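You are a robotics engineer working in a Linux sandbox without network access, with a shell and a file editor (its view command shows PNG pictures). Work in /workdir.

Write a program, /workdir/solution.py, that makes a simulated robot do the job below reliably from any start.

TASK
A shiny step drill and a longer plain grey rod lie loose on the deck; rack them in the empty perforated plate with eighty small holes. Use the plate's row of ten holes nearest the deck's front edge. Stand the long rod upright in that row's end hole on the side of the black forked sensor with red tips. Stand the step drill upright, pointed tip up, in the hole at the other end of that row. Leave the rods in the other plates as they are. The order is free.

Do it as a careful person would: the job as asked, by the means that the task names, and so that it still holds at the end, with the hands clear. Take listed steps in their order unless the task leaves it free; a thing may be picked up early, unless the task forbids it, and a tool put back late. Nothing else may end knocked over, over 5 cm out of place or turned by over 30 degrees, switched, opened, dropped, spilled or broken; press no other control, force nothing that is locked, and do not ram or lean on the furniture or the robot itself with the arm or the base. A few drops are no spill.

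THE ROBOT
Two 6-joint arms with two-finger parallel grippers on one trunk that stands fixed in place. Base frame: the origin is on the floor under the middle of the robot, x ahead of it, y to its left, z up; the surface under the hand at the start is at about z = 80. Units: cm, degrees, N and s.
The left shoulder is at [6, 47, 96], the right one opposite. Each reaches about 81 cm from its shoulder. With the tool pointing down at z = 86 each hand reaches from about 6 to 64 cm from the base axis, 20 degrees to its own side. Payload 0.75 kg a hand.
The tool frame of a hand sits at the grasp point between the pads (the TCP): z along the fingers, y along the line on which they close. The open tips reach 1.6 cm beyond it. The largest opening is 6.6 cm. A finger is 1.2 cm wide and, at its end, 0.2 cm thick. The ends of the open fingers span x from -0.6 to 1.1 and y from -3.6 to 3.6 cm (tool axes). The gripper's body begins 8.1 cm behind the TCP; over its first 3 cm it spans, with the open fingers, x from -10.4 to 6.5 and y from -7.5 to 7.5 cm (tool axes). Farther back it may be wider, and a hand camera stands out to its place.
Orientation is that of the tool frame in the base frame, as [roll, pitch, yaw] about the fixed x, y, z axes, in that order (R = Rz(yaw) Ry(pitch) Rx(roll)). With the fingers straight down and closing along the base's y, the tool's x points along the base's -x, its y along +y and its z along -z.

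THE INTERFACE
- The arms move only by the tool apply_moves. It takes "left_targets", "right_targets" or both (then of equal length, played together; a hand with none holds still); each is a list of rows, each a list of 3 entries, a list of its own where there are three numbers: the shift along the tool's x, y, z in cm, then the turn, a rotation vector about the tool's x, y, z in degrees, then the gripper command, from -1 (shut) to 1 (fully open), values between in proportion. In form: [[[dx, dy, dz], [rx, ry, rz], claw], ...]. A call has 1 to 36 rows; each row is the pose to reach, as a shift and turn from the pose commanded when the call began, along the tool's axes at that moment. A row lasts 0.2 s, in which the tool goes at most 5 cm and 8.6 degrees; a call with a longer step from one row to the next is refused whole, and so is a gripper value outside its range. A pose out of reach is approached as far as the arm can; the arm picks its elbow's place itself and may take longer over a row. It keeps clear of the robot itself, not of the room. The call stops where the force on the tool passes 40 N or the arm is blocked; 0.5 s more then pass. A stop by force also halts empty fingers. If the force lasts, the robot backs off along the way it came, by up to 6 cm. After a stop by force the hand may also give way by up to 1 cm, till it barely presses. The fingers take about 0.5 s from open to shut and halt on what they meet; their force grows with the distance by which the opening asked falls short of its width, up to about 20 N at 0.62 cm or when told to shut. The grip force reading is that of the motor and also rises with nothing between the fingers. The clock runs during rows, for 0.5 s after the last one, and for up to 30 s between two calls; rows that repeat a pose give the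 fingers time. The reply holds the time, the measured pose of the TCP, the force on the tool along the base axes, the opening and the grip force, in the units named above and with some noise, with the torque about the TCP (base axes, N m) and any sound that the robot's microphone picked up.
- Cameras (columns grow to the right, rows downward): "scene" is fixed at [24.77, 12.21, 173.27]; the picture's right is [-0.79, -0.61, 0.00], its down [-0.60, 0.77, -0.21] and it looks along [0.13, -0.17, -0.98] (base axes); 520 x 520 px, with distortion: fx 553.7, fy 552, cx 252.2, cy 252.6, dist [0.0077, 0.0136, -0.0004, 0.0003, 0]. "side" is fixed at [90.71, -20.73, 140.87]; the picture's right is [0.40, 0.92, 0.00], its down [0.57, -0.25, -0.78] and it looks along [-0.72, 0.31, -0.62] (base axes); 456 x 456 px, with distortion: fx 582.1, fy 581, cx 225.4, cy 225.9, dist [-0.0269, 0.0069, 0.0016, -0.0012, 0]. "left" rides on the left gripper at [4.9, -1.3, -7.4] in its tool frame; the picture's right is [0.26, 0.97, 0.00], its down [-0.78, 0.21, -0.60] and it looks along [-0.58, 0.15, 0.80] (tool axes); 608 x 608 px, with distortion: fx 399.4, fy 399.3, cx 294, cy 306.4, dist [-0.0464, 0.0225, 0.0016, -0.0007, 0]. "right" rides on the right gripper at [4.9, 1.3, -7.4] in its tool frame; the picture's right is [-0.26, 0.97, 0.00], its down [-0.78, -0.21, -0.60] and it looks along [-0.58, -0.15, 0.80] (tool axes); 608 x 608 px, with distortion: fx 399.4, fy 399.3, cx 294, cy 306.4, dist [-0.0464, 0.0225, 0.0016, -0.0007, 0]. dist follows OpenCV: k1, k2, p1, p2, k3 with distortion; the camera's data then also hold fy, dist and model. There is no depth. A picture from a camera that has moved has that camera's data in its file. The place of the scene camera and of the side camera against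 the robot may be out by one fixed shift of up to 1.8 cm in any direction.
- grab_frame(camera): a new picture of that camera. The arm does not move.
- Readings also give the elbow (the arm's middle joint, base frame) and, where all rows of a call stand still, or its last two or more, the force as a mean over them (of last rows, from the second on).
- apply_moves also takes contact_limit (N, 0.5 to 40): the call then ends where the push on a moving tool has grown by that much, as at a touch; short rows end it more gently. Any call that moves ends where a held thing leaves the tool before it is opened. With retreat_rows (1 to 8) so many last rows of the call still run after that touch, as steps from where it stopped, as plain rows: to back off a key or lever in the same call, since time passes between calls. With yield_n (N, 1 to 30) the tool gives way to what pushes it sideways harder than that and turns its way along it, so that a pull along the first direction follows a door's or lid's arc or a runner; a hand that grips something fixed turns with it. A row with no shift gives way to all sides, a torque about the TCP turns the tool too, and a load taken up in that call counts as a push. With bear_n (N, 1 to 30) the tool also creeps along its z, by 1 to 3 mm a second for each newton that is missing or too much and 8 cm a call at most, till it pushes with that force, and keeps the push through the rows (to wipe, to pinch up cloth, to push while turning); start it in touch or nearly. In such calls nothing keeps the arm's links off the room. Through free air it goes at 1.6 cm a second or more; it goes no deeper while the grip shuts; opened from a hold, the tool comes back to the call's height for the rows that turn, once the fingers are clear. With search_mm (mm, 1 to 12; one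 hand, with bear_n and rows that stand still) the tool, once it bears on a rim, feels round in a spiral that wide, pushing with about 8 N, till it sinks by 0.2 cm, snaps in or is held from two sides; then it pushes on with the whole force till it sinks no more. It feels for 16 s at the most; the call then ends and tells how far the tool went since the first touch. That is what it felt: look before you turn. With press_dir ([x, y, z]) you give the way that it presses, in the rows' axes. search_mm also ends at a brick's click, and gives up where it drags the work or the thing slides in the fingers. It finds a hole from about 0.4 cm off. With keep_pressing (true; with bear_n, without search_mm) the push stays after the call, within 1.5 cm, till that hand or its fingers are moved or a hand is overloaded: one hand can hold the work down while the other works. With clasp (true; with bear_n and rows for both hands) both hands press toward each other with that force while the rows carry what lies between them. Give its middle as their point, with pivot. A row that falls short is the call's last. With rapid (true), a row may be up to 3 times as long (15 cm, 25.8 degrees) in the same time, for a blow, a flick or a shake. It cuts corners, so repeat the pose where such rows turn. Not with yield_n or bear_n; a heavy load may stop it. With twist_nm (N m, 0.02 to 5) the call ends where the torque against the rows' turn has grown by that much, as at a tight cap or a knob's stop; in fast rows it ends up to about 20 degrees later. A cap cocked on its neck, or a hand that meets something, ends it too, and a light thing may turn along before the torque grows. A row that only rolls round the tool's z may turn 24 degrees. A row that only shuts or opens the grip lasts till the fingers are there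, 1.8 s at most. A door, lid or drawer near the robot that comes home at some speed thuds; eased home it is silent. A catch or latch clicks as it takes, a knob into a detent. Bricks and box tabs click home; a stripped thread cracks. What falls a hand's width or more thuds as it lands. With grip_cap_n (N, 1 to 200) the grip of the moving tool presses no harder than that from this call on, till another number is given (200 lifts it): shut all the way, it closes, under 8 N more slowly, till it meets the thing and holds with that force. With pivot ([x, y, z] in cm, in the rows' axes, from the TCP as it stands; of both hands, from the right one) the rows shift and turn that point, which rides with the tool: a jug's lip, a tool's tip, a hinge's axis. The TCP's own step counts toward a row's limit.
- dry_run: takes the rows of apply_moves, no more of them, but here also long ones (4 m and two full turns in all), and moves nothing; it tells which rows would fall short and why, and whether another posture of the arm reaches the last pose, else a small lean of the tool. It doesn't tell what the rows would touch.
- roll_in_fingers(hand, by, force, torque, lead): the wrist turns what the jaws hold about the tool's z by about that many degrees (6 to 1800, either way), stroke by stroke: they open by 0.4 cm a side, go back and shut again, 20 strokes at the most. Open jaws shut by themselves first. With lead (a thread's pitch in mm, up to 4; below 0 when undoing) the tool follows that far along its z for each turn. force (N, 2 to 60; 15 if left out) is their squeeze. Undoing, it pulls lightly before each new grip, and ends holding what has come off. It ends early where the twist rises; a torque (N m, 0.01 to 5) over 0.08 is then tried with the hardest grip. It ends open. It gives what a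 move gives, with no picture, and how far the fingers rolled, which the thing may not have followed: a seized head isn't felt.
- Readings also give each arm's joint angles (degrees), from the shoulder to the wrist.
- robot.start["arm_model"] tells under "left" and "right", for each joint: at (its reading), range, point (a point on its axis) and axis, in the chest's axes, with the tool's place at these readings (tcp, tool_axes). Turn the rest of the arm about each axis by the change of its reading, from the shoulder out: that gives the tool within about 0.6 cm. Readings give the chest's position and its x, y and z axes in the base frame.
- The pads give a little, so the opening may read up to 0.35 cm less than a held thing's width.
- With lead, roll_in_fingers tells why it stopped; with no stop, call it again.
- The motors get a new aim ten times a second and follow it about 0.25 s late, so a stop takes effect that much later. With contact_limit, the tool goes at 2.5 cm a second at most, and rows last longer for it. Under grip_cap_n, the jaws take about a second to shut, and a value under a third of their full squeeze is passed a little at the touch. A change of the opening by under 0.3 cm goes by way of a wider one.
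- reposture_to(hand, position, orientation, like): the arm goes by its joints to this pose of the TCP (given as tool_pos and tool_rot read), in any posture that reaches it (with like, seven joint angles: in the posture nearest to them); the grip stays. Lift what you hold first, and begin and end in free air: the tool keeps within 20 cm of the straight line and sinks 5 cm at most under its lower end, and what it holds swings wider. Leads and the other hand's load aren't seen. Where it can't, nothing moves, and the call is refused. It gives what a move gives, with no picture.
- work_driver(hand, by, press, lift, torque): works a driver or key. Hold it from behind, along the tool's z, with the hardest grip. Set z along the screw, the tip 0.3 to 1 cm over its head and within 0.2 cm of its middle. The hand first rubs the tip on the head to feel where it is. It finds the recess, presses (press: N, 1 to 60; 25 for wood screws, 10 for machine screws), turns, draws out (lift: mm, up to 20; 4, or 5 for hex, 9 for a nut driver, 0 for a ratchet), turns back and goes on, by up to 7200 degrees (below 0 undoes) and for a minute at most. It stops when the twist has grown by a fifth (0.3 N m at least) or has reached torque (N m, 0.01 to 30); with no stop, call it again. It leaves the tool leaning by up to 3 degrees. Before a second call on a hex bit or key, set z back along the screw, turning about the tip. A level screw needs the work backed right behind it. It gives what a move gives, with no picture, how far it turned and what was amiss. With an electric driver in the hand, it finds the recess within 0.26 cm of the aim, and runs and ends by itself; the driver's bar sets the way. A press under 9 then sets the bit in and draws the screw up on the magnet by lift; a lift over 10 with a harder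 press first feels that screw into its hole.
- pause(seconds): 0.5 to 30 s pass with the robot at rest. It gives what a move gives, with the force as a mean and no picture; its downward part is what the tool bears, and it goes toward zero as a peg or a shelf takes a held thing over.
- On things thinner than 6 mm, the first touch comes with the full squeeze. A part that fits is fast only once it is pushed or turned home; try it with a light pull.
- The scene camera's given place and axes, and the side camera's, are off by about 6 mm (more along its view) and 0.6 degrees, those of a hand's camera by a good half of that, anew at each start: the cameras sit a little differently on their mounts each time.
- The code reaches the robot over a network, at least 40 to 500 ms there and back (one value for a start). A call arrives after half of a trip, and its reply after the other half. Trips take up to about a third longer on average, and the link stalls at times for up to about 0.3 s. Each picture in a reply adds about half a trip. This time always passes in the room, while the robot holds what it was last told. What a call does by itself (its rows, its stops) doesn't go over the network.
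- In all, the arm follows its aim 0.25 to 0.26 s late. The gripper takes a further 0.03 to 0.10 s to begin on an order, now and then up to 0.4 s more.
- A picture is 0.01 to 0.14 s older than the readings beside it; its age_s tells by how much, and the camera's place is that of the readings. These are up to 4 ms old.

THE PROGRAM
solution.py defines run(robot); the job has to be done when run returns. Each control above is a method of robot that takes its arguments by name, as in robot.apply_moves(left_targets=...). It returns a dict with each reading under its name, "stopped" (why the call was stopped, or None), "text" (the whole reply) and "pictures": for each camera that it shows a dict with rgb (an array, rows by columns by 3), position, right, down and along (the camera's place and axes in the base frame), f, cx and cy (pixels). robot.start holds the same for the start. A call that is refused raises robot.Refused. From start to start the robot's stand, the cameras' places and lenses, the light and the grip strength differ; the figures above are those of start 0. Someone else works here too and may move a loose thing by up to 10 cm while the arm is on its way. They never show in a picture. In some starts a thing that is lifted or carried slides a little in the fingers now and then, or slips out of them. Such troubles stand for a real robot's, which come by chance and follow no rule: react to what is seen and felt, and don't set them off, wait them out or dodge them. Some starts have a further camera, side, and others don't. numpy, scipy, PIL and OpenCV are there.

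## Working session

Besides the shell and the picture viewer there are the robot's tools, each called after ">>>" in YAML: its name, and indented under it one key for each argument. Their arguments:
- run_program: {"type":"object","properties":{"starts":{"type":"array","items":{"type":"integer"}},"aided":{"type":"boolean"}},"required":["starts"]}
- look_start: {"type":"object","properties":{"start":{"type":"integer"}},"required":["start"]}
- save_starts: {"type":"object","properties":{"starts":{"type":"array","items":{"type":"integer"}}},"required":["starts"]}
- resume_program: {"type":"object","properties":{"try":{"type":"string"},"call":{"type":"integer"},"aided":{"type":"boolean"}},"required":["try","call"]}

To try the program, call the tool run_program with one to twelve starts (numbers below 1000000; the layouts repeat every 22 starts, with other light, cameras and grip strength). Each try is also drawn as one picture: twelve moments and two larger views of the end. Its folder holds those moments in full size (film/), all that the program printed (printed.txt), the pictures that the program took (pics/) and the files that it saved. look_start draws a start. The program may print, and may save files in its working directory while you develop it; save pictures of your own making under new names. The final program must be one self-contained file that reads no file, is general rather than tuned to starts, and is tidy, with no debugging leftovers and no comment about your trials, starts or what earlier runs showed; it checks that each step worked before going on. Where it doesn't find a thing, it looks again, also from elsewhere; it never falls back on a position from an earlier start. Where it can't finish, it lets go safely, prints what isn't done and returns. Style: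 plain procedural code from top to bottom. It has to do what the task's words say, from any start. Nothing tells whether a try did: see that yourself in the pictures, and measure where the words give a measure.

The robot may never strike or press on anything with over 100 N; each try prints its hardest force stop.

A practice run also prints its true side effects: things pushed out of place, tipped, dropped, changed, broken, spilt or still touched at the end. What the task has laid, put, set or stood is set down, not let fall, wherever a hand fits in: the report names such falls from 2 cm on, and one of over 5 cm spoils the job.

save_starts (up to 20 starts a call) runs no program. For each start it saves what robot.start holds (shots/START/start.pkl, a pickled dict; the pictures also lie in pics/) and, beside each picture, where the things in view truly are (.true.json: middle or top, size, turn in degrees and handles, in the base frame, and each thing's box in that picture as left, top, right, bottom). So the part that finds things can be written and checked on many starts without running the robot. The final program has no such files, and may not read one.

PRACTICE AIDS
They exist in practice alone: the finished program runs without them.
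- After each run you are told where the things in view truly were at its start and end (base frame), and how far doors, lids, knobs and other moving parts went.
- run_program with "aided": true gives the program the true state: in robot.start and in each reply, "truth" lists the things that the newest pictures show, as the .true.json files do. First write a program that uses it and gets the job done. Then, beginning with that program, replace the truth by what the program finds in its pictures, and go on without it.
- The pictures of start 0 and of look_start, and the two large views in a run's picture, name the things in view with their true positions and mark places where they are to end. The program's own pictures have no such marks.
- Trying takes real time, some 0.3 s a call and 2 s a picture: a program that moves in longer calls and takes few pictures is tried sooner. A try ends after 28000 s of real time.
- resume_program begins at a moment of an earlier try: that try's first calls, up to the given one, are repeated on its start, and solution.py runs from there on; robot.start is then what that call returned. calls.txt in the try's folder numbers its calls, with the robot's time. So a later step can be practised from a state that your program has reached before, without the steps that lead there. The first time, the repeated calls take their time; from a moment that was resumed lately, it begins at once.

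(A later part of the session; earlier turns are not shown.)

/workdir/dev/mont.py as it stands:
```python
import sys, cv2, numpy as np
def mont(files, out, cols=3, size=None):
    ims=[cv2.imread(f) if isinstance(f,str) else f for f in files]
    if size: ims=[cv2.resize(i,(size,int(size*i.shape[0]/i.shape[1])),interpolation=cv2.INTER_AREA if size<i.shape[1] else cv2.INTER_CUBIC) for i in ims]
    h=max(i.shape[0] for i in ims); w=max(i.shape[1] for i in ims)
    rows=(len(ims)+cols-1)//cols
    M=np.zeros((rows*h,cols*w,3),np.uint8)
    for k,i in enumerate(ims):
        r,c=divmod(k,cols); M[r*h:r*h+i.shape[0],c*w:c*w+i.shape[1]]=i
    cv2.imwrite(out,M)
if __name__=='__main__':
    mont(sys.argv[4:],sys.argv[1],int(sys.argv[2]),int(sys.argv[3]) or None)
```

```bash
cd /workdir && cat src/j_rack* src/k_job* && cat dev/mk.sh dev/dbg.py dev/t49.py dev/t48.py
```

```text
# ---------------------------------------------------------------- racking

def true_view(hand, plate, hold=None):
    """The hand's picture with the camera's true pose, told by the plate in it or in the last one that showed it."""
    cam, arm = look(hand), S[hand]
    if hold:
        ends = project(cam, cam["at"] + (hold["foot"] + np.outer([0.5, 8], hold["axis"])) @ cam["axes"])
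        cv2.line(cam["covered"], *map(tuple, ends.astype(int).tolist()), 1, 54)
    known = arm["error"] is not None
    guess = shifted(cam, arm["error"]) if known else cam
    true = located(guess, plate, 0.5 if known else 2.0)
    if true:
        arm["error"] = np.r_[turn_of(true["axes"].T @ cam["axes"]), true["at"] - cam["at"]]
    return dict(true or guess, given=cam)


def true_point(hand, view, offset):
    """Where a point of the tool truly is, by the true pose of its camera."""
    p, R = pose(hand)
    return view["at"] + (p + R @ offset - view["given"]["at"]) @ view["given"]["axes"].T @ view["axes"]


def sight(hand, plate, hold):
    """The held piece over the plate, as both hands' cameras show it, or else as it was last measured."""
    own, side = true_view(hand, plate, hold), true_view(OTHER[hand], plate)
    foot, axis = own["at"] + hold["foot"] @ own["axes"], hold["axis"] @ own["axes"]
    rod = measure_rod(hold["kind"], [own, side], foot, axis, true_point(hand, own, GRIP_POINT), PLATE_Z)
    note_rod(hand, rod, own, side)  #DBG
    sure = rod["clear"] > 0.3 and rod["ends seen"] and all(S[name]["error"] is not None for name in OTHER)
    if sure:
        foot, axis = rod["foot"], rod["axis"]
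        hold.update(in_camera(own, rod))
    return {"foot": foot, "axis": axis, "grip": foot + hold["free"] * axis, "sure": sure,
            "tcp": true_point(hand, own, np.zeros(3))}


def come_down_to(hand, shift, rotvec):
    """A small move that ends on the way down, so that each joint trails its command alike each time."""
    J = forward(hand, joints(hand))[2]
    rising = np.linalg.solve(J, [0, 0, 1.0, 0, 0, 0])
    sense = np.r_[1, np.sign(J[2, 1]), np.sign(rising[2:])]
    goal, detour = np.r_[shift, rotvec], J @ (0.7 * rising + SLACK * sense)
    n = int(np.clip(max(np.linalg.norm(rotvec) / 3, np.linalg.norm(shift)), 3, 20))
    way = [(goal + detour) * k / n for k in range(1, n + 1)]
    way += [goal + detour * part for part in (1, 0.85, 0.7, 0.55, 0.4, 0.28, 0.17, 0.08, 0)]
    play(hand, [(step[:3], step[3:]) for step in way])


def line_up(hand, plate, hole, azimuth, hold):
    """Brings the foot just over the hole, tipped so that its low edge goes in first; the piece, or None."""
    aim, tipped = hole - 0.085 * heading(azimuth), turn(TIP * heading(azimuth + 90)) @ UP
    unsure = 0
    for step in range(10):
        rod = sight(hand, plate, hold)
        unsure += not rod["sure"]
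        if not holding(hand) or unsure > 3:
            return None
        if not rod["sure"]:
            nudge(hand, 0.4 * UP - (2.0 if S[hand]["error"] is None else 0.6) * heading(azimuth + 30 * (-1) ** step))
            continue
        miss, twist = aim - rod["foot"], np.degrees(np.cross(rod["axis"], tipped))
        off = np.linalg.norm(miss[:2])
        if off < 0.06 + 0.005 * step and np.linalg.norm(twist) < 2.2 and -1.3 < miss[2] < 0:
            return rod
        if off < 0.2 and miss[2] > 0.2:
            return rod
        if joints(hand)[2] < 31:
            twist[2] -= 4 * SIDE[hand]
        height, gain = (0.8, 0.7) if off < 0.45 and np.linalg.norm(twist) < 4 else (1.6, 1.0)
        shift = miss + height * UP + (turn(twist) - np.eye(3)) @ (rod["tcp"] - rod["foot"])
        come_down_to(hand, gain * shift, gain * twist)
    return None


def enter(hand, plate, hole, hold, rod):
    """Lowers the foot onto the hole and bears on it lightly; the piece if its foot has gone in, else None."""
    nudge(hand, min(PLATE_Z - 0.35 - rod["foot"][2], -0.2) * UP, speed=0.3)
    for pushes in range(5):
        rod = sight(hand, plate, hold)
        depth, miss = PLATE_Z - rod["foot"][2], (hole - rod["foot"]) * [1, 1, 0]
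        if not holding(hand) or np.linalg.norm(miss) > 0.17 + 0.15 * max(depth, 0):
            return None
        if depth > 0.35:
            return rod
        if pushes >= (4 if abs(depth) > 0.1 else 2):
            break
        nudge(hand, (0.6 if depth > 0.1 else 2.0) * miss - 0.4 * UP, speed=0.12)
    return None


def sink(hand, plate, hole, hold, rod):
    """Rights the piece by bringing the grip over the hole on the way down; tells whether it is well in."""
    depth, stalls = PLATE_Z - rod["foot"][2], 0
    for _ in range(12):
        miss = (hole - rod["grip"]) * [1, 1, 0]
        aside = np.clip(0.7 * miss, -0.25, 0.25) * (np.linalg.norm(miss) > 0.08)
        nudge(hand, aside - np.clip(HOLE_DEPTH + 0.1 - depth, 0.3, 0.55) * UP, speed=0.15)
        rod = sight(hand, plate, hold)
        reached = PLATE_Z - rod["foot"][2]
        stalls, depth = stalls + 1 if reached < depth + 0.12 else 0, reached
        note("sink %s depth %.2f" % (rod["grip"] - hole, depth), hand)  #DBG
        if depth > HOLE_DEPTH - 0.15 or stalls > (1 if depth > HOLE_DEPTH - 0.5 else 2) or not holding(hand):
            break
    return depth > 1.5


def stands(hand, plate, hole):
    """Whether both hands' cameras show an upright piece in the hole."""
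    views = [true_view(name, plate) for name in (hand, OTHER[hand])]
    clear = [find_flanks(view, hole, UP, (0.3, 2.0), (0.1, 0.15))["clear"] for view in views]
    note("stands %s" % np.round(clear, 2))  #DBG
    return min(clear) > 0.3 and np.mean(clear) > 0.5


def stand_in_hole(hand, plate, azimuth, watch, hold):
    """Carries the held piece to its hole, stands it there and lets go; tells whether it stands."""
    hole = end_hole(plate, hand)
    S["hole"], S["az"] = hole, azimuth  #DBG
    p, R = racking(hole, azimuth, hold["free"] + 3.2)
    if not travel(hand, p - 20 * heading(azimuth) - UP, R) or not holding(hand):
        return False
    note("staged", hand)  #DBG
    set_claw(OTHER[hand], 6.6)
    travel(OTHER[hand], *watch)
    rod, done = None, False
    for _ in range(5):
        if rod is None and holding(hand):
            S[hand]["error"] = S[OTHER[hand]]["error"] = None
            travel(hand, p - 6 * heading(azimuth) + 0.5 * UP, R, 1.5)
            note("hover", hand)  #DBG
        rod = line_up(hand, plate, hole, azimuth, hold) if holding(hand) else None
        entered = rod and enter(hand, plate, hole, hold, rod)
        if entered and sink(hand, plate, hole, hold, entered) and holding(hand):
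            set_claw(hand, 3.0)
        if not holding(hand):
            set_claw(hand, 4.0)
            nudge(hand, 4.5 * UP - 6 * heading(azimuth), speed=0.8)
            done = stands(hand, plate, hole)
            break
        nudge(hand, (4.5 if entered else 2.5) * UP, speed=0.5)
    here, R = pose(hand)
    travel(hand, (here - 9 * heading(azimuth)) * [1, 1, 0] + (p[2] + 4) * UP, R)
    park(OTHER[hand])
    return done


# ---------------------------------------------------------------- the job

def rack(kind, hand, plate):
    """Racks one piece in the end hole on this hand's side; returns what went wrong, or None."""
    azimuth, watch = stations(hand, plate)
    if watch is None:
        return "its hole is out of reach"
    offset = LENGTH[kind] / 2 - FOOT_TO_GRIP[kind]
    for attempt in range(9):
        bar = search_deck(kind, hand, plate, attempt // 3)
        note("%s az %.0f bar %s" % (kind, azimuth, bar and (bar["middle"], round(bearing(bar["to_foot"])))))  #DBG
        if bar is None:
            return "it is seen neither on the deck nor in its hole"
        ends = [bar["to_foot"]] if kind == "drill" else sorted([bar["to_foot"], -bar["to_foot"]], key=lambda v: -v[0])
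        ends = [v for v in ends if can_pick(hand, plate, bar["middle"] + offset * v, v, PICK_LEAN)]
        if not ends:
            if not lay_better(kind, hand, plate, bar):
                return "it lies where no hand can take it"
            continue
        park(OTHER[hand])
        if pick_up(kind, hand, plate, bar["middle"], ends[0], PICK_LEAN, offset):
            hold = measure_hold(kind, hand)
            if hold and stand_in_hole(hand, plate, azimuth, watch, hold):
                return None
            put_back(hand, plate)
    return "it would not go into its hole"


def put_back(hand, plate):
    if holding(hand):
        note("put back")  #DBG
        lay_down(hand, resting_place(plate, hand), heading(10 * SIDE[hand]), PICK_LEAN)


def run(robot):
    robot = Spy(robot)  #DBG
    S.update(robot=robot, now=robot.start)
    read_arm_models(robot.start)
    plate, side = find_plate()
    note("plate %s %s" % (plate and (plate["corner"], round(bearing(plate["axes"][0]), 1)), side))  #DBG
    if side is None:
        print("Nothing is racked: the", "sensor" if plate else "empty plate", "was not found.")
        return
    look_closer(plate)
    scramble(plate)  #DBG
    for kind, hand in (("drill", OTHER[side]), ("rod", side)):
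        trouble = rack(kind, hand, plate)
        print(f"The {kind} is not racked: {trouble}." if trouble else f"The {kind} stands in its hole.")
    for hand in OTHER:
        park(hand)
    dump()  #DBG
cd /workdir
cat src/[a-k]_*.py dev/dbg.py | sed "s/^MODE=''/MODE='$1'/" > dev/core.py
cat src/[a-k]_*.py | grep -v '#DBG' > dev/final.py
if [ "$1" = final ]; then cp dev/final.py solution.py; else cp dev/core.py solution.py; fi
python3 -c "import solution"; python3 -m pyflakes dev/final.py 2>/dev/null

import pickle, time
np.set_printoptions(precision=2,suppress=True,linewidth=170)
LOG=[]
class Spy:
    def __init__(s,r): s.r=r; s.start=r.start; s.Refused=r.Refused
    def __getattr__(s,n):
        f=getattr(s.r,n)
        def g(**k):
            r=f(**k)
            LOG.append((n,k,{a:b for a,b in r.items() if a not in ('pictures','text')})); return r
        return g
NOTES=[]
def note(text,hand=None):
    r=S['now']
    if hand: text+=' | %s F%s gap %s q%s'%(r[hand+'_tool_pos'],np.round(r[hand+'_wrist_force']).astype(int),r[hand+'_finger_gap'],np.round(joints(hand)).astype(int))
    NOTES.append('%3d %5.1f %s'%(len(LOG),r['clock'],' '.join(text.replace('array','').split()))); open('notes.txt','a').write(NOTES[-1]+'\n')
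def note_rod(hand,rod,own,side):
    fw=heading(S['az']); A=np.array([fw,np.cross(UP,fw),UP])
    note('  foot %s lean %s free %.2f clear %.2f %s n%s/%s m%.0f/%.0f elbow %.0f'%(A@(rod['foot']-S['hole']),np.round(np.degrees(A@rod['axis'])[:2],1),rod['free'],rod['clear'],S.pop('dbg',''),own.get('matched'),side.get('matched'),own.get('margin',-1),side.get('margin',-1),joints(hand)[2]))
def dump():
    pickle.dump(LOG,open('log.pkl','wb')); pickle.dump(dict(S['robot'].start),open('start.pkl','wb'))
MODE=''
def scramble(plate):
    if 'scramble' not in MODE: return
    rng=np.random.default_rng(int(abs(sum(S['robot'].start['left_tool_pos']))*100))
    y0=hole_at(plate,(0,4.5))[1]; other=None
    for kind,hand in (('drill','right'),('rod','left')):
        bar=search_deck(kind,hand,plate,0)
        if not bar: continue
        if other is None: other=np.array([30.6,y0+9.4,80.5])
        for _ in range(400):
            mover=rng.choice(['left','right']); sign=rng.choice([1,-1]); v=heading(rng.uniform(-180,180)); lean=18
            m=np.array([rng.uniform(27,39),y0+rng.uniform(-17,17),DECK_Z+RADIUS]); off=LENGTH[kind]/2-FOOT_TO_GRIP[kind]
            if np.linalg.norm(m-other)<13: continue
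            foot=v*sign
            if any(can_pick(hand,plate,m+off*e,e,PICK_LEAN) for e in ([foot] if kind=='drill' else [v,-v])): continue
            if can_pick(mover,plate,bar['middle'],sign*bar['to_foot'],lean) and can_pick(mover,plate,m,v,lean): break
        else: continue
        note('scramble %s by %s to %s foot %.0f'%(kind,mover,m,bearing(foot)))
        park(OTHER[mover])
        if pick_up(kind,mover,plate,bar['middle'],sign*bar['to_foot'],lean,0): lay_down(mover,m,v,lean)
        other=m
    note('scrambled')
import sys,pickle,glob,os; sys.path.insert(0,'dev')
from core import *
from mont import mont
# strips round the drill's tip, placed by the last sighting in which the foot was seen clearly
C=[]
for fn in sorted(glob.glob('/tmp/sights_*.pkl')):
    held=None
    for i,(kind,views,foot,axis,grip,ground),r,hole,az in pickle.load(open(fn,'rb')):
        if kind!='drill' or r['clear']<0.3: continue
        own=views[0]
        if r['foot'][2]>90.0 and r['ends seen']: held=own['axes']@(r['foot']-own['at'])
        if held is None or np.linalg.norm((r['foot']-hole)[:2])>1: continue
        f=own['at']+held@own['axes']; f=r['foot']+((f-r['foot'])@r['axis'])*r['axis']
        C.append((fn[12:-4],i,[{k:v[k] for k in('at','axes','K','dist','grey')} for v in views],f,r['axis']))
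pickle.dump(C,open('/tmp/tips.pkl','wb')); print(len(C))
ims=[]; seen=set()
for run,i,views,f,ax in C[::-1]:
    if run in seen: continue
    seen.add(run); row=[]
    for v in views:
        ac=side_frame(v,f,ax)[0]; s=np.arange(9.7,5.2,-0.03); u=np.arange(-1.0,1.0,0.03)
        g=sample(v['grey'],project(v,f+s[:,None,None]*ax+u[None,:,None]*ac)); g=cv2.cvtColor((255*(g/255)**0.7).astype(np.uint8),cv2.COLOR_GRAY2BGR); cv2.line(g,(0,50),(8,50),(0,0,255),2); row.append(g)
    ims.append(np.vstack(row))
mont(ims,'dev/m1.png',len(ims))
import sys,pickle; sys.path.insert(0,'dev')
from core import *
from mont import mont
ims=[]
for arg in sys.argv[1:]:
    run,c=arg.split(':'); D={d[0]:d for d in pickle.load(open('/tmp/sights_%s.pkl'%run,'rb'))}
    i,(kind,views,foot,axis,grip,ground),r,hole,az=D[int(c)] if c!='x' else [d for d in D.values() if d[1][0]=='drill'][-3]
    row=[]
    for v in views:
        ac=side_frame(v,r['foot'],r['axis'])[0]; s=np.arange(LENGTH[kind]+1.5,-1,-0.025); u=np.arange(-1.1,1.1,0.025)
        g=sample(v['grey'],project(v,r['foot']+s[:,None,None]*r['axis']+u[None,:,None]*ac)); g=cv2.cvtColor((255*(g/255)**0.6).astype(np.uint8),cv2.COLOR_GRAY2BGR)
        for t in(0,LENGTH[kind]): y=int((s[0]-t)/0.025); cv2.line(g,(0,y),(12,y),(0,0,255),2)
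        row.append(g)
    cue=pointed_end(views[0],r['foot']+LENGTH[kind]*r['axis'],r['axis']); g=np.full((len(s),50,3),255,np.uint8)
    cv2.polylines(g,[np.c_[10+cue*38,(1.5-SLIDES)/0.025].astype(np.int32)],False,(255,0,0)); row.append(g)
    ims.append(np.hstack(row))
mont(ims,'dev/m1.png',len(ims))
```

>>> run_program:
  starts: [119,110,113,9]

```text
start 119: the program ran to its end; ended at 236 s after 184 calls; force stops 0; side effects: none; picture: runs/026_start119/film.png
truly, at the start (base frame, cm): long carbide rod middle [30.6, 10.0, 80.5], turned -90.0 degrees; plate D row 1 hole 1 top [56.2, 8.3, 86.5], turned -89.0 degrees; step drill middle [32.4, -8.0, 80.5], turned -90.0 degrees; plate D row 1 hole 10 top [56.4, -7.2, 86.5], turned -89.0 degrees; green start button middle [48.6, -38.5, 85.0], slid to -0.0 (shut 0.0, open 0.4); eighty-hole perforated plate middle [62.4, 0.6, 87.6], turned -89.0 degrees; black stop button middle [48.6, -43.5, 85.0], slid to -0.0 (shut 0.0, open 0.4); blue count clear button middle [48.6, -48.5, 85.0], slid to -0.0 (shut 0.0, open 0.4); jaws drawer middle [40.2, 23.5, 68.7], slid to 0.0 (shut 0.0, open 42.0)
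truly, at the end (base frame, cm): long carbide rod middle [56.2, 8.2, 92.4], turned 65.0 degrees; plate D row 1 hole 1 top [56.2, 8.3, 86.5], turned -89.0 degrees; step drill middle [56.4, -7.2, 90.6], turned 71.0 degrees; plate D row 1 hole 10 top [56.4, -7.2, 86.5], turned -89.0 degrees; green start button middle [48.6, -38.5, 85.0], slid to -0.0 (shut 0.0, open 0.4); black stop button middle [48.6, -43.5, 85.0], slid to -0.0 (shut 0.0, open 0.4); blue count clear button middle [48.6, -48.5, 85.0], slid to -0.0 (shut 0.0, open 0.4); console emergency stop middle [46.9, -60.0, 93.5], slid to 0.0 (shut 0.0, open 0.8); cell light switch middle [48.2, -55.6, 85.2], turned to 90.0 degrees (shut 0.0, open 90.0); main switch middle [48.2, -63.1, 85.2], turned to 90.0 degrees (shut 0.0, open 90.0); jaws drawer middle [40.2, 23.5, 68.7], slid to 0.0 (shut 0.0, open 42.0)
truly, parts that move: green start button slides from 0 (shut) to 4 (open) mm: -0 at the start, -0 to -0 on the way, -0 at the end; black stop button slides from 0 (shut) to 4 (open) mm: -0 at the start, -0 to -0 on the way, -0 at the end; blue count clear button slides from 0 (shut) to 4 (open) mm: -0 at the start, -0 to -0 on the way, -0 at the end; jaws drawer slides from 0 (shut) to 420 (open) mm: 0 at the start, 0 to 0 on the way, 0 at the end; cell light switch turns from 0 (shut) to 90 (open) degrees: 90 at the start, 90 to 90 on the way, 90 at the end; main switch turns from 0 (shut) to 90 (open) degrees: 90 at the start, 90 to 90 on the way, 90 at the end; console emergency stop slides from 0 (shut) to 8 (open) mm: 0 at the start, 0 to 0 on the way, 0 at the end; collets drawer slides from 0 (shut) to 420 (open) mm: 0 at the start, 0 to 0 on the way, 0 at the end
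The drill stands in its hole.
The rod stands in its hole.

start 110: the program ran to its end; ended at 285 s after 210 calls; force stops 0; side effects: none; picture: runs/026_start110/film.png
truly, at the start (base frame, cm): long carbide rod middle [30.6, 10.0, 80.5], turned -90.0 degrees; plate D row 1 hole 1 top [56.2, 8.3, 86.5], turned -89.0 degrees; step drill middle [32.4, -8.0, 80.5], turned -90.0 degrees; plate D row 1 hole 10 top [56.4, -7.2, 86.5], turned -89.0 degrees; eighty-hole perforated plate middle [62.4, 0.6, 87.6], turned -89.0 degrees; jaws drawer middle [40.2, 23.5, 68.7], slid to 0.0 (shut 0.0, open 42.0)
truly, at the end (base frame, cm): long carbide rod middle [56.1, 8.3, 92.4], turned 69.0 degrees; plate D row 1 hole 1 top [56.2, 8.3, 86.5], turned -89.0 degrees; step drill middle [56.3, -7.1, 90.6], turned 87.0 degrees; plate D row 1 hole 10 top [56.4, -7.2, 86.5], turned -89.0 degrees; green start button middle [48.6, -38.5, 85.0], slid to -0.0 (shut 0.0, open 0.4); blue count clear button middle [48.6, -48.5, 85.0], slid to -0.0 (shut 0.0, open 0.4); cell light switch middle [48.2, -55.6, 85.2], turned to 90.0 degrees (shut 0.0, open 90.0); jaws drawer middle [40.2, 23.5, 68.7], slid to 0.0 (shut 0.0, open 42.0)
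truly, parts that move: jaws drawer slides from 0 (shut) to 420 (open) mm: 0 at the start, 0 to 0 on the way, 0 at the end; green start button slides from 0 (shut) to 4 (open) mm: -0 at the start, -0 to -0 on the way, -0 at the end; black stop button slides from 0 (shut) to 4 (open) mm: -0 at the start, -0 to -0 on the way, -0 at the end; blue count clear button slides from 0 (shut) to 4 (open) mm: -0 at the start, -0 to -0 on the way, -0 at the end; console emergency stop slides from 0 (shut) to 8 (open) mm: 0 at the start, 0 to 0 on the way, 0 at the end; cell light switch turns from 0 (shut) to 90 (open) degrees: 90 at the start, 90 to 90 on the way, 90 at the end; main switch turns from 0 (shut) to 90 (open) degrees: 90 at the start, 90 to 90 on the way, 90 at the end; collets drawer slides from 0 (shut) to 420 (open) mm: 0 at the start, 0 to 0 on the way, 0 at the end
The drill stands in its hole.
The rod stands in its hole.

start 113: the program ran to its end; ended at 206 s after 157 calls; force stops 0; side effects: none; picture: runs/026_start113/film.png
truly, at the start (base frame, cm): long carbide rod middle [30.6, 10.0, 80.5], turned -90.0 degrees; plate D row 1 hole 1 top [56.2, 8.2, 86.5], turned -89.0 degrees; step drill middle [32.4, -8.0, 80.5], turned -90.0 degrees; plate D row 1 hole 10 top [56.4, -7.2, 86.5], turned -89.0 degrees; jaws drawer middle [40.2, 23.5, 68.7], slid to 0.0 (shut 0.0, open 42.0); eighty-hole perforated plate middle [62.4, 0.6, 87.6], turned -89.0 degrees; green start button middle [48.6, -38.5, 85.0], slid to -0.0 (shut 0.0, open 0.4); black stop button middle [48.6, -43.5, 85.0], slid to -0.0 (shut 0.0, open 0.4)
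truly, at the end (base frame, cm): long carbide rod middle [56.2, 8.2, 92.4], turned 78.0 degrees; plate D row 1 hole 1 top [56.2, 8.2, 86.5], turned -89.0 degrees; step drill middle [56.3, -7.2, 90.6], turned 79.0 degrees; plate D row 1 hole 10 top [56.4, -7.3, 86.5], turned -89.0 degrees; green start button middle [48.6, -38.5, 85.0], slid to -0.0 (shut 0.0, open 0.4); black stop button middle [48.6, -43.5, 85.0], slid to -0.0 (shut 0.0, open 0.4); console emergency stop middle [46.9, -60.0, 93.5], slid to 0.0 (shut 0.0, open 0.8); cell light switch middle [48.1, -55.6, 85.2], turned to 90.0 degrees (shut 0.0, open 90.0); jaws drawer middle [40.2, 23.5, 68.7], slid to 0.0 (shut 0.0, open 42.0); main switch middle [48.1, -63.1, 85.2], turned to 90.0 degrees (shut 0.0, open 90.0)
truly, parts that move: jaws drawer slides from 0 (shut) to 420 (open) mm: 0 at the start, 0 to 0 on the way, 0 at the end; green start button slides from 0 (shut) to 4 (open) mm: -0 at the start, -0 to -0 on the way, -0 at the end; black stop button slides from 0 (shut) to 4 (open) mm: -0 at the start, -0 to -0 on the way, -0 at the end; console emergency stop slides from 0 (shut) to 8 (open) mm: 0 at the start, 0 to 0 on the way, 0 at the end; cell light switch turns from 0 (shut) to 90 (open) degrees: 90 at the start, 90 to 90 on the way, 90 at the end; main switch turns from 0 (shut) to 90 (open) degrees: 90 at the start, 90 to 90 on the way, 90 at the end
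The drill stands in its hole.
The rod stands in its hole.

start 9: the program ran to its end; ended at 176 s after 134 calls; force stops 0; side effects: none; picture: runs/026_start9/film.png
truly, at the start (base frame, cm): long carbide rod middle [30.6, 10.0, 80.5], turned -90.0 degrees; plate D row 1 hole 1 top [56.2, 8.3, 86.5], turned -89.0 degrees; step drill middle [32.4, -8.0, 80.5], turned -90.0 degrees; plate D row 1 hole 10 top [56.4, -7.2, 86.5], turned -89.0 degrees; green start button middle [48.6, -38.5, 85.0], slid to -0.0 (shut 0.0, open 0.4); eighty-hole perforated plate middle [62.4, 0.6, 87.6], turned -89.0 degrees; black stop button middle [48.6, -43.5, 85.0], slid to -0.0 (shut 0.0, open 0.4); jaws drawer middle [40.2, 23.5, 68.7], slid to 0.0 (shut 0.0, open 42.0); blue count clear button middle [48.6, -48.5, 85.0], slid to -0.0 (shut 0.0, open 0.4)
truly, at the end (base frame, cm): long carbide rod middle [56.2, 8.3, 92.4], turned 79.0 degrees; plate D row 1 hole 1 top [56.2, 8.3, 86.5], turned -89.0 degrees; step drill middle [56.4, -7.2, 90.6], turned 96.0 degrees; plate D row 1 hole 10 top [56.4, -7.2, 86.5], turned -89.0 degrees; green start button middle [48.6, -38.5, 85.0], slid to -0.0 (shut 0.0, open 0.4); black stop button middle [48.6, -43.5, 85.0], slid to -0.0 (shut 0.0, open 0.4); cell light switch middle [48.2, -55.6, 85.2], turned to 90.0 degrees (shut 0.0, open 90.0); jaws drawer middle [40.2, 23.5, 68.7], slid to 0.0 (shut 0.0, open 42.0); main switch middle [48.2, -63.1, 85.2], turned to 90.0 degrees (shut 0.0, open 90.0)
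truly, parts that move: green start button slides from 0 (shut) to 4 (open) mm: -0 at the start, -0 to -0 on the way, -0 at the end; black stop button slides from 0 (shut) to 4 (open) mm: -0 at the start, -0 to -0 on the way, -0 at the end; jaws drawer slides from 0 (shut) to 420 (open) mm: 0 at the start, 0 to 0 on the way, 0 at the end; blue count clear button slides from 0 (shut) to 4 (open) mm: -0 at the start, -0 to -0 on the way, -0 at the end; cell light switch turns from 0 (shut) to 90 (open) degrees: 90 at the start, 90 to 90 on the way, 90 at the end; console emergency stop slides from 0 (shut) to 8 (open) mm: 0 at the start, 0 to 0 on the way, 0 at the end; main switch turns from 0 (shut) to 90 (open) degrees: 90 at the start, 90 to 90 on the way, 90 at the end; collets drawer slides from 0 (shut) to 420 (open) mm: 0 at the start, 0 to 0 on the way, 0 at the end
The drill stands in its hole.
The rod stands in its hole.
```

```bash
cd /workdir && python3 dev/brief.py 026 | cut -c1-200; cat runs/026_start110/notes.txt | cut -c1-170
```

```text
9 | drill az-15 t0.39 hold5.4 n13/u0 d2.37 [.941.] | rod az-11 t0.56 hold5.0 n13/u1 d2.46 [.87.8] T166.5
110 | drill az-13 t-0.10 STOP stopped in@17 EMPTY-lifted@17 | drill az-13 t-0.08 STOP stopped in@31 EMPTY-lifted@31 | drill az-13 t-0.09 hold4.7 SLIDE-1.6@53 SLIDE+1.6@56 SLIDE-1.9@67 SLIDE+1.8@70 SLI
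113 | drill az-12 t0.67 hold4.7 n22/u6 d2.45 [.781.] | rod az-11 t-1.48 hold5.0 n11/u0 d2.45 [.83.82] T196.4
119 | drill az-15 t0.57 hold5.2 n24/u0 d2.34 [.941.] | rod az-11 t0.39 hold4.7 SLIDE+0.3@151 n16/u0 d2.57 [.81.77] T225.3
  0   0.0 view [ 9.99 -17.12 169.25] [56.29 -6.45 89. ] left cells 79 open 80 shut 0 margin 7.8
  0   0.0 plate (([56.29, -6.45, 89. ]), 0.4) left
  4   8.4 closer left (([-0.81, 0.91, -0.23]), 75, np.float64(4.8))
  8  19.2 drill az -13 bar (([33.04, -9.16, 80.74]), -4)
 10  21.5 pick look 11 (([33.09, -8.94, 80.93]), -4, 'L8.3 f9.3')
 12  23.4 pick look 4 (([33.15, -8.86, 81.04]), -3, 'L8.5 f8.9')
 15  30.2 touch -0.10 | [31.65, -8.68, 81.79] F[-3 -6 0] gap 3.61 q[ 68 29 103 -42 46 -78]
 16  31.9 shut | [31.63, -8.68, 81.79] F[-1 -4 0] gap 0.97 q[ 68 29 103 -42 46 -78]
 17  34.5 STOP stopped in row 10 (right hand): the held thing left the tool; the commanded pose is now the measured one | [31.6, -8.76, 89.17] F[0 2 7] gap 0.0 q[ 68 21 1
 17  34.5 lifted | [31.6, -8.76, 89.17] F[0 2 7] gap 0.0 q[ 68 21 100 -35 56 -89]
 21  39.2 drill az -13 bar (([32.98, -9.66, 79.98]), -5)
 24  42.5 pick look 11 (([32.93, -9.45, 80.92]), -5, 'L8.3 f9.0')
 26  44.4 pick look 4 (([32.98, -9.37, 81.04]), -5, 'L8.5 f9.8')
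 29  51.4 touch -0.08 | [31.6, -9.39, 81.81] F[ 1 -1 -2] gap 3.56 q[ 68 29 104 -42 46 -77]
 30  53.1 shut | [31.42, -9.43, 81.81] F[ 0 -3 0] gap 0.99 q[ 68 29 104 -42 47 -78]
 31  55.8 STOP stopped in row 10 (right hand): the held thing left the tool; the commanded pose is now the measured one | [31.32, -9.57, 90.19] F[1 3 6] gap 0.0 q[ 68 20 
 31  55.8 lifted | [31.32, -9.57, 90.19] F[1 3 6] gap 0.0 q[ 68 20 100 -34 58 -90]
 35  60.5 drill az -13 bar (([ 33. , -10.54, 80.91]), -7)
 38  63.8 pick look 11 (([ 33.21, -10.36, 80.94]), -6, 'L8.3 f7.6')
 40  65.9 pick look 4 (([ 33.25, -10.26, 81.05]), -6, 'L8.5 f11.3')
 43  72.4 touch -0.09 | [31.84, -10.02, 81.81] F[-1 -4 0] gap 3.59 q[ 67 28 105 -42 46 -76]
 44  74.1 shut | [31.82, -10.04, 81.82] F[-1 -4 0] gap 0.99 q[ 67 28 105 -42 46 -76]
 45  77.0 lifted | [31.67, -10.42, 91.44] F[ 0 0 -11] gap 0.99 q[ 67 18 100 -34 60 -90]
 46  77.0 hold [4.19 0.21 3.55] [-0.87 0.01 -0.48] free 4.68 clear 1.00 end 0.00 1.46
 49  86.0 staged | [36.61, -2.41, 97.64] F[0 3 4] gap 0.99 q[ 74 34 75 -63 78 107]
 51  93.0 hover | [49.91, -5.79, 97.59] F[-13 -18 -1] gap 0.99 q[ 59 39 66 -63 67 94]
 53  93.0 foot [-6.24 0.07 4.77] lean [-0.3 0.6] free 3.09 clear 0.67 end 0.02 1.34 nNone/72 m-1/5 elbow 66
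 56  95.1 foot [-7.78 -0.74 1.31] lean [1.5 1.6] free 4.71 clear 0.56 end 0.00 1.51 nNone/73 m-1/11 elbow 70
 59  97.2 foot [-8.84 0.01 2. ] lean [-5.5 1.8] free 5.01 clear 0.35 end 0.00 1.51 nNone/73 m-1/11 elbow 68
 62  99.2 foot [-11.15 -0.54 1.4 ] lean [0.9 3.8] free 4.80 clear 0.09 end 0.00 2.07 n23/73 m1/11 elbow 72
 65 104.6 hover | [50.27, -5.62, 98.91] F[-12 -18 -1] gap 0.99 q[ 59 39 64 -63 67 93]
 67 104.6 foot [-5.92 0.32 6.09] lean [-0.6 0.2] free 3.10 clear 0.59 end 0.00 1.41 nNone/74 m-1/5 elbow 64
 70 106.6 foot [-7.46 -0.6 2.48] lean [0.3 1.1] free 4.90 clear 0.64 end 0.00 1.07 nNone/74 m-1/11 elbow 69
 73 108.6 foot [-9.13 0.34 4.2 ] lean [-4.3 3.2] free 3.16 clear 0.43 end 0.30 1.34 n42/74 m2/11 elbow 68
 76 113.7 foot [-0.65 0.69 2.67] lean [ 7.3 -3.6] free 4.81 clear 0.93 end 0.00 1.86 n32/73 m6/11 elbow 54
 79 117.6 foot [-0.04 -0.02 1.46] lean [4.7 0.1] free 4.90 clear 0.87 end 0.00 1.57 n34/73 m6/11 elbow 56
 82 121.4 foot [-0.06 -0.06 1.36] lean [4.5 0.4] free 4.32 clear 0.88 end 0.48 0.62 n35/73 m6/11 elbow 56
 85 125.2 foot [ 0. -0.05 1.19] lean [ 4.3 -0.2] free 4.36 clear 0.88 end 0.40 0.57 n34/72 m7/11 elbow 57
 88 129.1 foot [-0.09 0.02 1. ] lean [ 4.4 -0. ] free 4.28 clear 0.87 end 0.50 0.50 n37/72 m6/11 elbow 56
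 91 131.8 foot [ 0.02 -0.05 -0.24] lean [ 3.4 -0. ] free 4.22 clear 0.90 end 0.08 0.48 n33/71 m6/11 elbow 58
 94 134.3 foot [ 0.03 -0.05 -0.78] lean [ 4. -0.1] free 4.26 clear 0.90 end 0.20 0.50 n32/71 m6/10 elbow 58
 97 136.7 foot [ 0.02 -0.05 -1.08] lean [ 3.7 -0.2] free 4.28 clear 0.92 end 0.20 0.47 n29/71 m6/10 elbow 58
 97 136.7 sink [ 0.29 -0.14 3.18] depth 1.08 | [56.4, -7.7, 93.52] F[2 3 6] gap 0.99 q[ 51 46 58 -57 60 88]
100 139.1 foot [ 0. -0.07 -1.77] lean [ 2.5 -0.7] free 4.27 clear 0.90 end 0.26 0.46 n22/71 m6/11 elbow 60
100 139.1 sink [ 0.1 -0.15 2.51] depth 1.75 | [56.26, -7.73, 92.83] F[6 6 4] gap 0.99 q[ 51 46 60 -58 59 90]
103 141.5 foot [ 0. -0.04 -1.88] lean [ 2.1 -0.8] free 4.29 clear 0.88 end 0.22 0.46 n15/71 m6/11 elbow 60
103 141.5 sink [ 0.1 -0.13 2.4 ] depth 1.86 | [56.24, -7.68, 92.74] F[ 0 -2 8] gap 0.99 q[ 51 46 60 -58 59 90]
106 143.9 foot [ 0.01 -0.03 -1.88] lean [ 1.6 -0.4] free 4.27 clear 0.89 end 0.14 0.47 n15/71 m6/10 elbow 60
106 143.9 sink [ 0.09 -0.08 2.4 ] depth 1.87 | [56.22, -7.63, 92.73] F[-3 -4 9] gap 0.99 q[ 51 46 60 -59 59 90]
109 146.4 foot [ 0.04 -0. -1.77] lean [ 1.5 -0. ] free 4.17 clear 0.88 end -0.02 0.51 n12/71 m5/10 elbow 60
109 146.4 sink [ 0.15 -0.04 2.4 ] depth 1.77 | [56.24, -7.54, 92.71] F[ 0 1 12] gap 0.99 q[ 52 46 60 -60 59 91]
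114 153.4 stands [0.73 1. ]
121 171.2 rod az -12 bar (([28.7 , 11.67, 79.31]), 180)
123 173.5 pick look 11 (([29.9 , 11.75, 79.38]), 1, 'L11.2 f1.0')
125 175.5 pick look 4 (([30.55, 11.87, 79.58]), 1, 'L11.0 f1.8')
128 181.6 touch 0.67 | [30.79, 11.72, 81.1] F[-1 1 2] gap 3.63 q[ 68 25 112 -47 40 -75]
129 183.3 shut | [30.83, 11.71, 81.12] F[0 3 0] gap 1.03 q[ 67 25 112 -47 40 -75]
130 186.2 lifted | [30.62, 12.02, 90.79] F[ 0 0 -12] gap 1.03 q[ 68 14 108 -36 54 -91]
131 186.2 hold [ 4.13 -0.04 4.65] [-0.86 0.01 -0.5 ] free 5.18 clear 1.00 end 0.02 0.27
133 194.5 staged | [36.49, 12.25, 97.44] F[ 5 -15 -5] gap 1.03 q[ 66 7 119 -81 46 113]
137 203.7 hover | [50.11, 9.7, 99.1] F[-7 8 1] gap 1.03 q[ 51 21 95 -74 35 94]
139 203.7 foot [-5.14 -1.91 4.69] lean [-2.3 1.3] free 5.34 clear 0.82 end 0.00 2.53 n49/61 m3/5 elbow 95
142 208.1 foot [0.24 0.08 1.98] lean [ 3.4 -0.1] free 5.36 clear 0.79 end 0.00 2.34 n46/62 m7/8 elbow 81
145 212.0 foot [0.11 0.07 1.04] lean [ 4.1 -0.1] free 5.38 clear 0.73 end 0.00 2.60 n50/64 m7/9 elbow 81
148 215.9 foot [-0.12 -0. 0.95] lean [4.6 0. ] free 5.32 clear 0.80 end 0.00 2.76 n51/64 m7/9 elbow 81
151 218.6 foot [-0.01 -0.1 -0.01] lean [4.5 0.2] free 5.37 clear 0.73 end -0.02 1.36 n53/62 m7/9 elbow 82
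154 221.0 foot [ 0.11 -0.12 -0.01] lean [4.2 0.1] free 5.38 clear 0.58 end 0.00 1.36 n54/56 m7/9 elbow 82
157 223.6 foot [ 0.08 -0.12 -0. ] lean [4.5 0.8] free 5.34 clear 0.72 end 0.02 1.35 n55/57 m6/8 elbow 83
160 226.3 foot [-0.08 0.06 -0.24] lean [1.5 1.6] free 5.45 clear 0.80 end 0.00 1.39 n51/58 m7/9 elbow 82
163 228.1 foot [-0.07 0.05 -0.22] lean [1.4 1.5] free 5.45 clear 0.81 end 0.00 1.36 n51/57 m7/8 elbow 82
166 230.5 foot [ 0.03 0.09 -0.1 ] lean [0.9 1.7] free 5.49 clear 0.79 end -0.02 1.36 n52/57 m7/9 elbow 82
169 232.9 foot [ 0.02 0.08 -0.06] lean [1.6 1.5] free 5.45 clear 0.79 end 0.00 1.40 n54/57 m7/9 elbow 82
172 235.6 foot [-0.05 0.29 0.12] lean [0.8 0.1] free 5.46 clear 0.84 end 0.00 1.40 n55/62 m7/9 elbow 81
175 239.4 foot [0.18 0.18 3.21] lean [1.2 1. ] free 5.47 clear 0.77 end 0.00 2.86 n45/63 m8/9 elbow 77
178 243.2 foot [0.27 0.08 1.69] lean [2.8 0.2] free 5.51 clear 0.92 end -0.02 2.46 n50/63 m7/9 elbow 75
181 247.0 foot [-0.02 0.09 1.13] lean [ 5.1 -0.1] free 5.43 clear 0.84 end 0.00 2.85 n53/61 m6/9 elbow 75
184 250.9 foot [-0.12 -0.11 0.87] lean [ 4.3 -0.1] free 5.47 clear 0.82 end 0.02 1.40 n55/58 m7/8 elbow 76
187 254.8 foot [-0.01 0.03 0.79] lean [4.2 0.2] free 5.49 clear 0.78 end 0.00 1.39 n54/60 m7/8 elbow 76
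190 257.1 foot [-0.05 0.07 -0.37] lean [ 4.6 -0.1] free 5.49 clear 0.73 end 0.00 1.42 n55/60 m6/9 elbow 76
193 259.8 foot [-0.11 0.06 -0.92] lean [3.4 0. ] free 5.51 clear 0.74 end 0.00 1.41 n53/60 m6/9 elbow 78
193 259.8 sink [0.23 0.01 4.58] depth 0.92 | [55.87, 9.98, 93.86] F[ 6 -5 4] gap 1.03 q[ 44 33 78 -43 36 60]
196 262.2 foot [-0.1 0.06 -1.29] lean [ 2.3 -0.1] free 5.56 clear 0.72 end -0.02 1.45 n53/61 m6/9 elbow 78
196 262.2 sink [0.13 0.03 4.27] depth 1.29 | [55.79, 10.0, 93.52] F[ 3 -4 5] gap 1.03 q[ 44 33 78 -44 35 61]
199 264.6 foot [-0.05 0.06 -1.96] lean [-0. -0.3] free 5.60 clear 0.76 end 0.00 1.40 n39/61 m6/9 elbow 79
199 264.6 sink [-0.05 0.04 3.64] depth 1.96 | [55.68, 10.06, 92.9] F[ 2 -2 4] gap 1.03 q[ 44 33 79 -45 35 62]
202 267.0 foot [-0.17 0.06 -2.57] lean [ 2.3 -0.2] free 5.54 clear 0.82 end 0.00 1.31 n33/59 m6/9 elbow 79
202 267.0 sink [0.07 0.03 2.97] depth 2.57 | [55.66, 10.05, 92.27] F[ 2 -2 4] gap 1.03 q[ 44 34 79 -46 34 63]
207 275.4 stands [0.92 0.77]
```

```bash
cd /workdir && cat dev/replay.py dev/t42.py; time python3 dev/replay.py 026_start110 112 | tail -3; ls runs/026_start110/pics | sed -n 1,400p | tr '\n' ' ' | cut -c1-600
```

```text
"""python3 dev/replay.py RUN_startS [upto]: replays a run with dev/core.py, dumps measure_rod args to /tmp/sights_RUN.pkl"""
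import sys,os,glob,pickle,re; sys.path.insert(0,'/workdir/dev')
import core, numpy as np
from lib import loadpic, load
class Stop(Exception): pass
class Fake:
    class Refused(Exception): pass
    def __init__(s,run,upto):
        d='/workdir/runs/'+run; s.log=pickle.load(open(d+'/log.pkl','rb')); s.i=0; s.upto=upto
        n=int(run.split('start')[1]); s.start=load(n) if os.path.exists('/workdir/shots/%d'%n) else pickle.load(open(d+'/start.pkl','rb'))
        s.pics=sorted([f for f in glob.glob(d+'/pics/*.png') if '/000_' not in f],key=lambda f:int(os.path.basename(f).split('_')[0]))
    def call(s,name,**k):
        if s.i>=min(s.upto,len(s.log)): raise Stop
        n,kk,r=s.log[s.i]; s.i+=1
        if n!=name: print('diverged at',s.i); raise Stop
        r=dict(r)
        if n=='grab_frame':
            f=s.pics.pop(0); assert k['camera'] in f,(f,k); r['pictures']={k['camera']:loadpic(f)}; s.last=f
        return r
    def __getattr__(s,n): return lambda **k: s.call(n,**k)
if __name__=='__main__':
    run,_,core.MODE=sys.argv[1].partition(':'); f=Fake(run,int(sys.argv[2]) if len(sys.argv)>2 else 9999); os.chdir('/tmp'); out=[]
    if os.path.exists('notes.txt'): os.remove('notes.txt')
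    orig=core.measure_rod
    def spy(*a):
        r=orig(*a)
        if len(a[1])==2: out.append((f.i,a,r,core.S['hole'],core.S['az']))
        return r
    core.measure_rod=spy
    try: core.run(f)
    except Stop: pass
    pickle.dump(out,open('/tmp/sights_%s.pkl'%run,'wb')); print(len(out),'sights')
import sys,pickle; sys.path.insert(0,'dev')
from core import *
from mont import mont
D={d[0]:d for d in pickle.load(open('/tmp/sights_%s.pkl'%sys.argv[1],'rb'))}
ims=[]
for c in sys.argv[3:]:
    i,(kind,views,foot,axis,grip,ground),r,hole,az=D[int(c)]
    for v in views:
        z=float(sys.argv[2]); half=int(z/pixel_size(v,r['foot'])); k=200/half
        c0=project(v,r['foot']+z*0.35*r['axis']); M=np.array([[k,0,200-k*c0[0]],[0,k,200-k*c0[1]]])
        im=cv2.warpAffine(v['rgb'][:,:,::-1].copy(),M,(400,400),flags=cv2.INTER_CUBIC); im=np.clip(im*(230/np.percentile(im,99)),0,255).astype(np.uint8)
        P=lambda X:(project(v,X)*k+M[:,2]).astype(np.int32)
        ac=side_frame(v,r['foot'],r['axis'])[0]
        for s in(-1,1):
            for t in np.arange(0,LENGTH[kind]+.01,LENGTH[kind]/30): cv2.circle(im,tuple(map(int,P(r['foot']+t*r['axis']+s*RADIUS*ac))),1,(0,0,255),-1)
        for t in range(0,360,15): cv2.circle(im,tuple(map(int,P(hole+0.6*heading(t)))),1,(0,255,0),-1)
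        ims.append(im)
mont(ims,'dev/m1.png',min(4,len(ims)),None if len(ims)<4 else 350)
19 sights
000_left.json 000_left.png 000_right.json 000_right.png 000_scene.json 000_scene.png 000_side.json 000_side.png 005_left.json 005_left.png 011_right.json 011_right.png 013_right.json 013_right.png 015_right.json 015_right.png 027_right.json 027_right.png 030_right.json 030_right.png 033_right.json 033_right.png 044_right.json 044_right.png 048_right.json 048_right.png 050_right.json 050_right.png 058_right.json 058_right.png 066_right.json 066_right.png 067_left.json 067_left.png 069_right.json 069_right.png 070_left.json 070_left.png 073_right.json 073_right.png 074_left.json 074_left.png 076
real	0m6.494s
user	0m6.506s
sys	0m0.439s
```

```bash
cd /workdir && python3 dev/t42.py 026_start110 7 53 62 73 82
```

```text
(no output)
```

View /workdir/dev/m1.png

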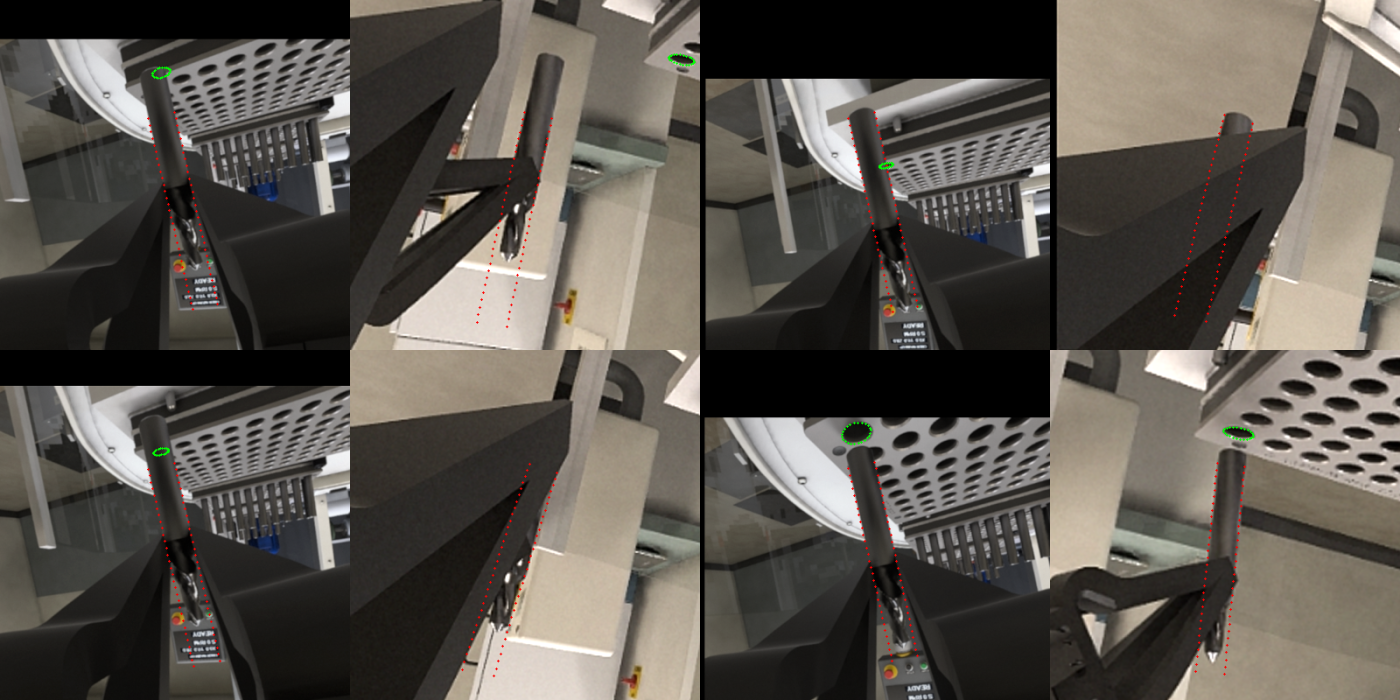

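```bash
cd /workdir && for f in runs/02[2-6]_*/notes.txt; do awk -v f=$(echo $f | cut -d/ -f2) '/ az /{k=$3} / hover /{h=1;next} h&&/ foot /{printf "%s %s %s %s | ", (n++==0?f:""), k, $(NF-3), $(NF-2); h=0} END{print ""}' $f; done; cat dev/t43.py
```

```text
022_start101 drill n31/72 m3/5 |  rod n58/51 m2/5 |  rod n60/50 m1/5 | 
022_start102 drill n37/74 m3/5 |  rod n53/57 m3/7 | 
022_start14 drill n35/77 m2/5 |  rod n55/62 m3/8 | 
022_start19 drill n21/78 m2/6 |  rod n52/53 m2/4 | 
022_start37 drill n42/76 m2/5 |  rod n55/59 m2/6 | 
022_start60 drill n36/79 m2/7 |  rod n56/64 m2/7 | 
023_start3 drill n34/77 m2/5 |  rod n58/56 m2/7 | 
023_start4 drill n42/77 m3/5 |  rod n57/63 m3/5 | 
023_start5 drill n33/74 m2/6 |  rod n55/58 m3/5 | 
023_start6 drill n38/77 m2/6 |  rod n50/59 m2/3 | 
024_start10 drill n41/79 m2/8 |  rod n53/59 m3/5 | 
024_start11 drill n40/77 m2/6 |  rod nNone/67 m-1/4 |  rod nNone/66 m-1/4 |  rod nNone/66 m-1/4 |  rod nNone/65 m-1/4 |  rod nNone/67 m-1/4 |  rod nNone/65 m-1/4 |  rod nNone/64 m-1/4 |  rod nNone/65 m-1/4 |  rod nNone/67 m-1/4 |  rod nNone/65 m-1/4 |  rod nNone/65 m-1/4 |  rod nNone/64 m-1/4 |  rod nNone/66 m-1/4 |  rod nNone/66 m-1/4 |  rod nNone/65 m-1/4 |  rod nNone/64 m-1/4 |  rod nNone/65 m-1/4 |  rod nNone/64 m-1/4 |  rod nNone/64 m-1/4 |  rod nNone/65 m-1/4 | 
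024_start9 drill n35/70 m4/5 |  drill n12/70 m1/5 |  rod n54/53 m4/3 | 
025_start110 drill n47/71 m1/5 |  rod n52/65 m3/5 | 
025_start111 drill n33/71 m3/5 |  drill n23/70 m2/5 |  rod n43/60 m2/3 | 
025_start112 drill n46/73 m2/6 |  rod n43/67 m3/5 | 
025_start113 drill n44/76 m2/6 |  rod n45/63 m2/5 | 
025_start114 drill n38/77 m2/5 |  drill n33/77 m2/5 |  rod n52/65 m3/5 | 
025_start115 drill n38/73 m2/6 |  rod n50/63 m2/5 | 
025_start116 drill n34/77 m2/5 |  rod n55/65 m2/5 | 
025_start117 drill n34/75 m3/4 |  rod n53/63 m2/7 | 
025_start118 drill n42/73 m2/5 |  rod n45/66 m2/4 | 
025_start119 drill nNone/77 m-1/5 |  drill n27/76 m3/4 |  drill nNone/76 m-1/5 |  drill n15/76 m3/5 |  drill nNone/77 m-1/6 |  rod n60/50 m3/5 | 
026_start110 drill nNone/72 m-1/5 |  drill nNone/74 m-1/5 |  rod n49/61 m3/5 | 
026_start113 drill n53/75 m1/6 |  drill n42/76 m1/6 |  rod n48/60 m2/5 | 
026_start119 drill n16/76 m2/5 |  drill n17/76 m2/5 |  rod n61/55 m3/5 | 
026_start9 drill n16/77 m2/5 |  rod n57/53 m3/4 | 
import sys,pickle; sys.path.insert(0,'dev')
from core import *
from mont import mont
ims=[]
for arg in sys.argv[1:]:
    run,c,w=arg.split(':')
    D={d[0]:d for d in pickle.load(open('/tmp/sights_%s.pkl'%run,'rb'))}
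    i,(kind,views,foot,axis,grip,ground),r,hole,az=D[int(c)]; v=views[int(w)]
    im=v['rgb'][:,:,::-1].copy()
    cv2.drawContours(im,cv2.findContours(v['covered'].astype(np.uint8),cv2.RETR_LIST,cv2.CHAIN_APPROX_NONE)[0],-1,(0,0,255),1)
    cv2.circle(im,tuple(map(int,project(v,hole))),6,(0,255,0),2); ims.append(im)
mont(ims,'dev/m1.png',3,450)
```

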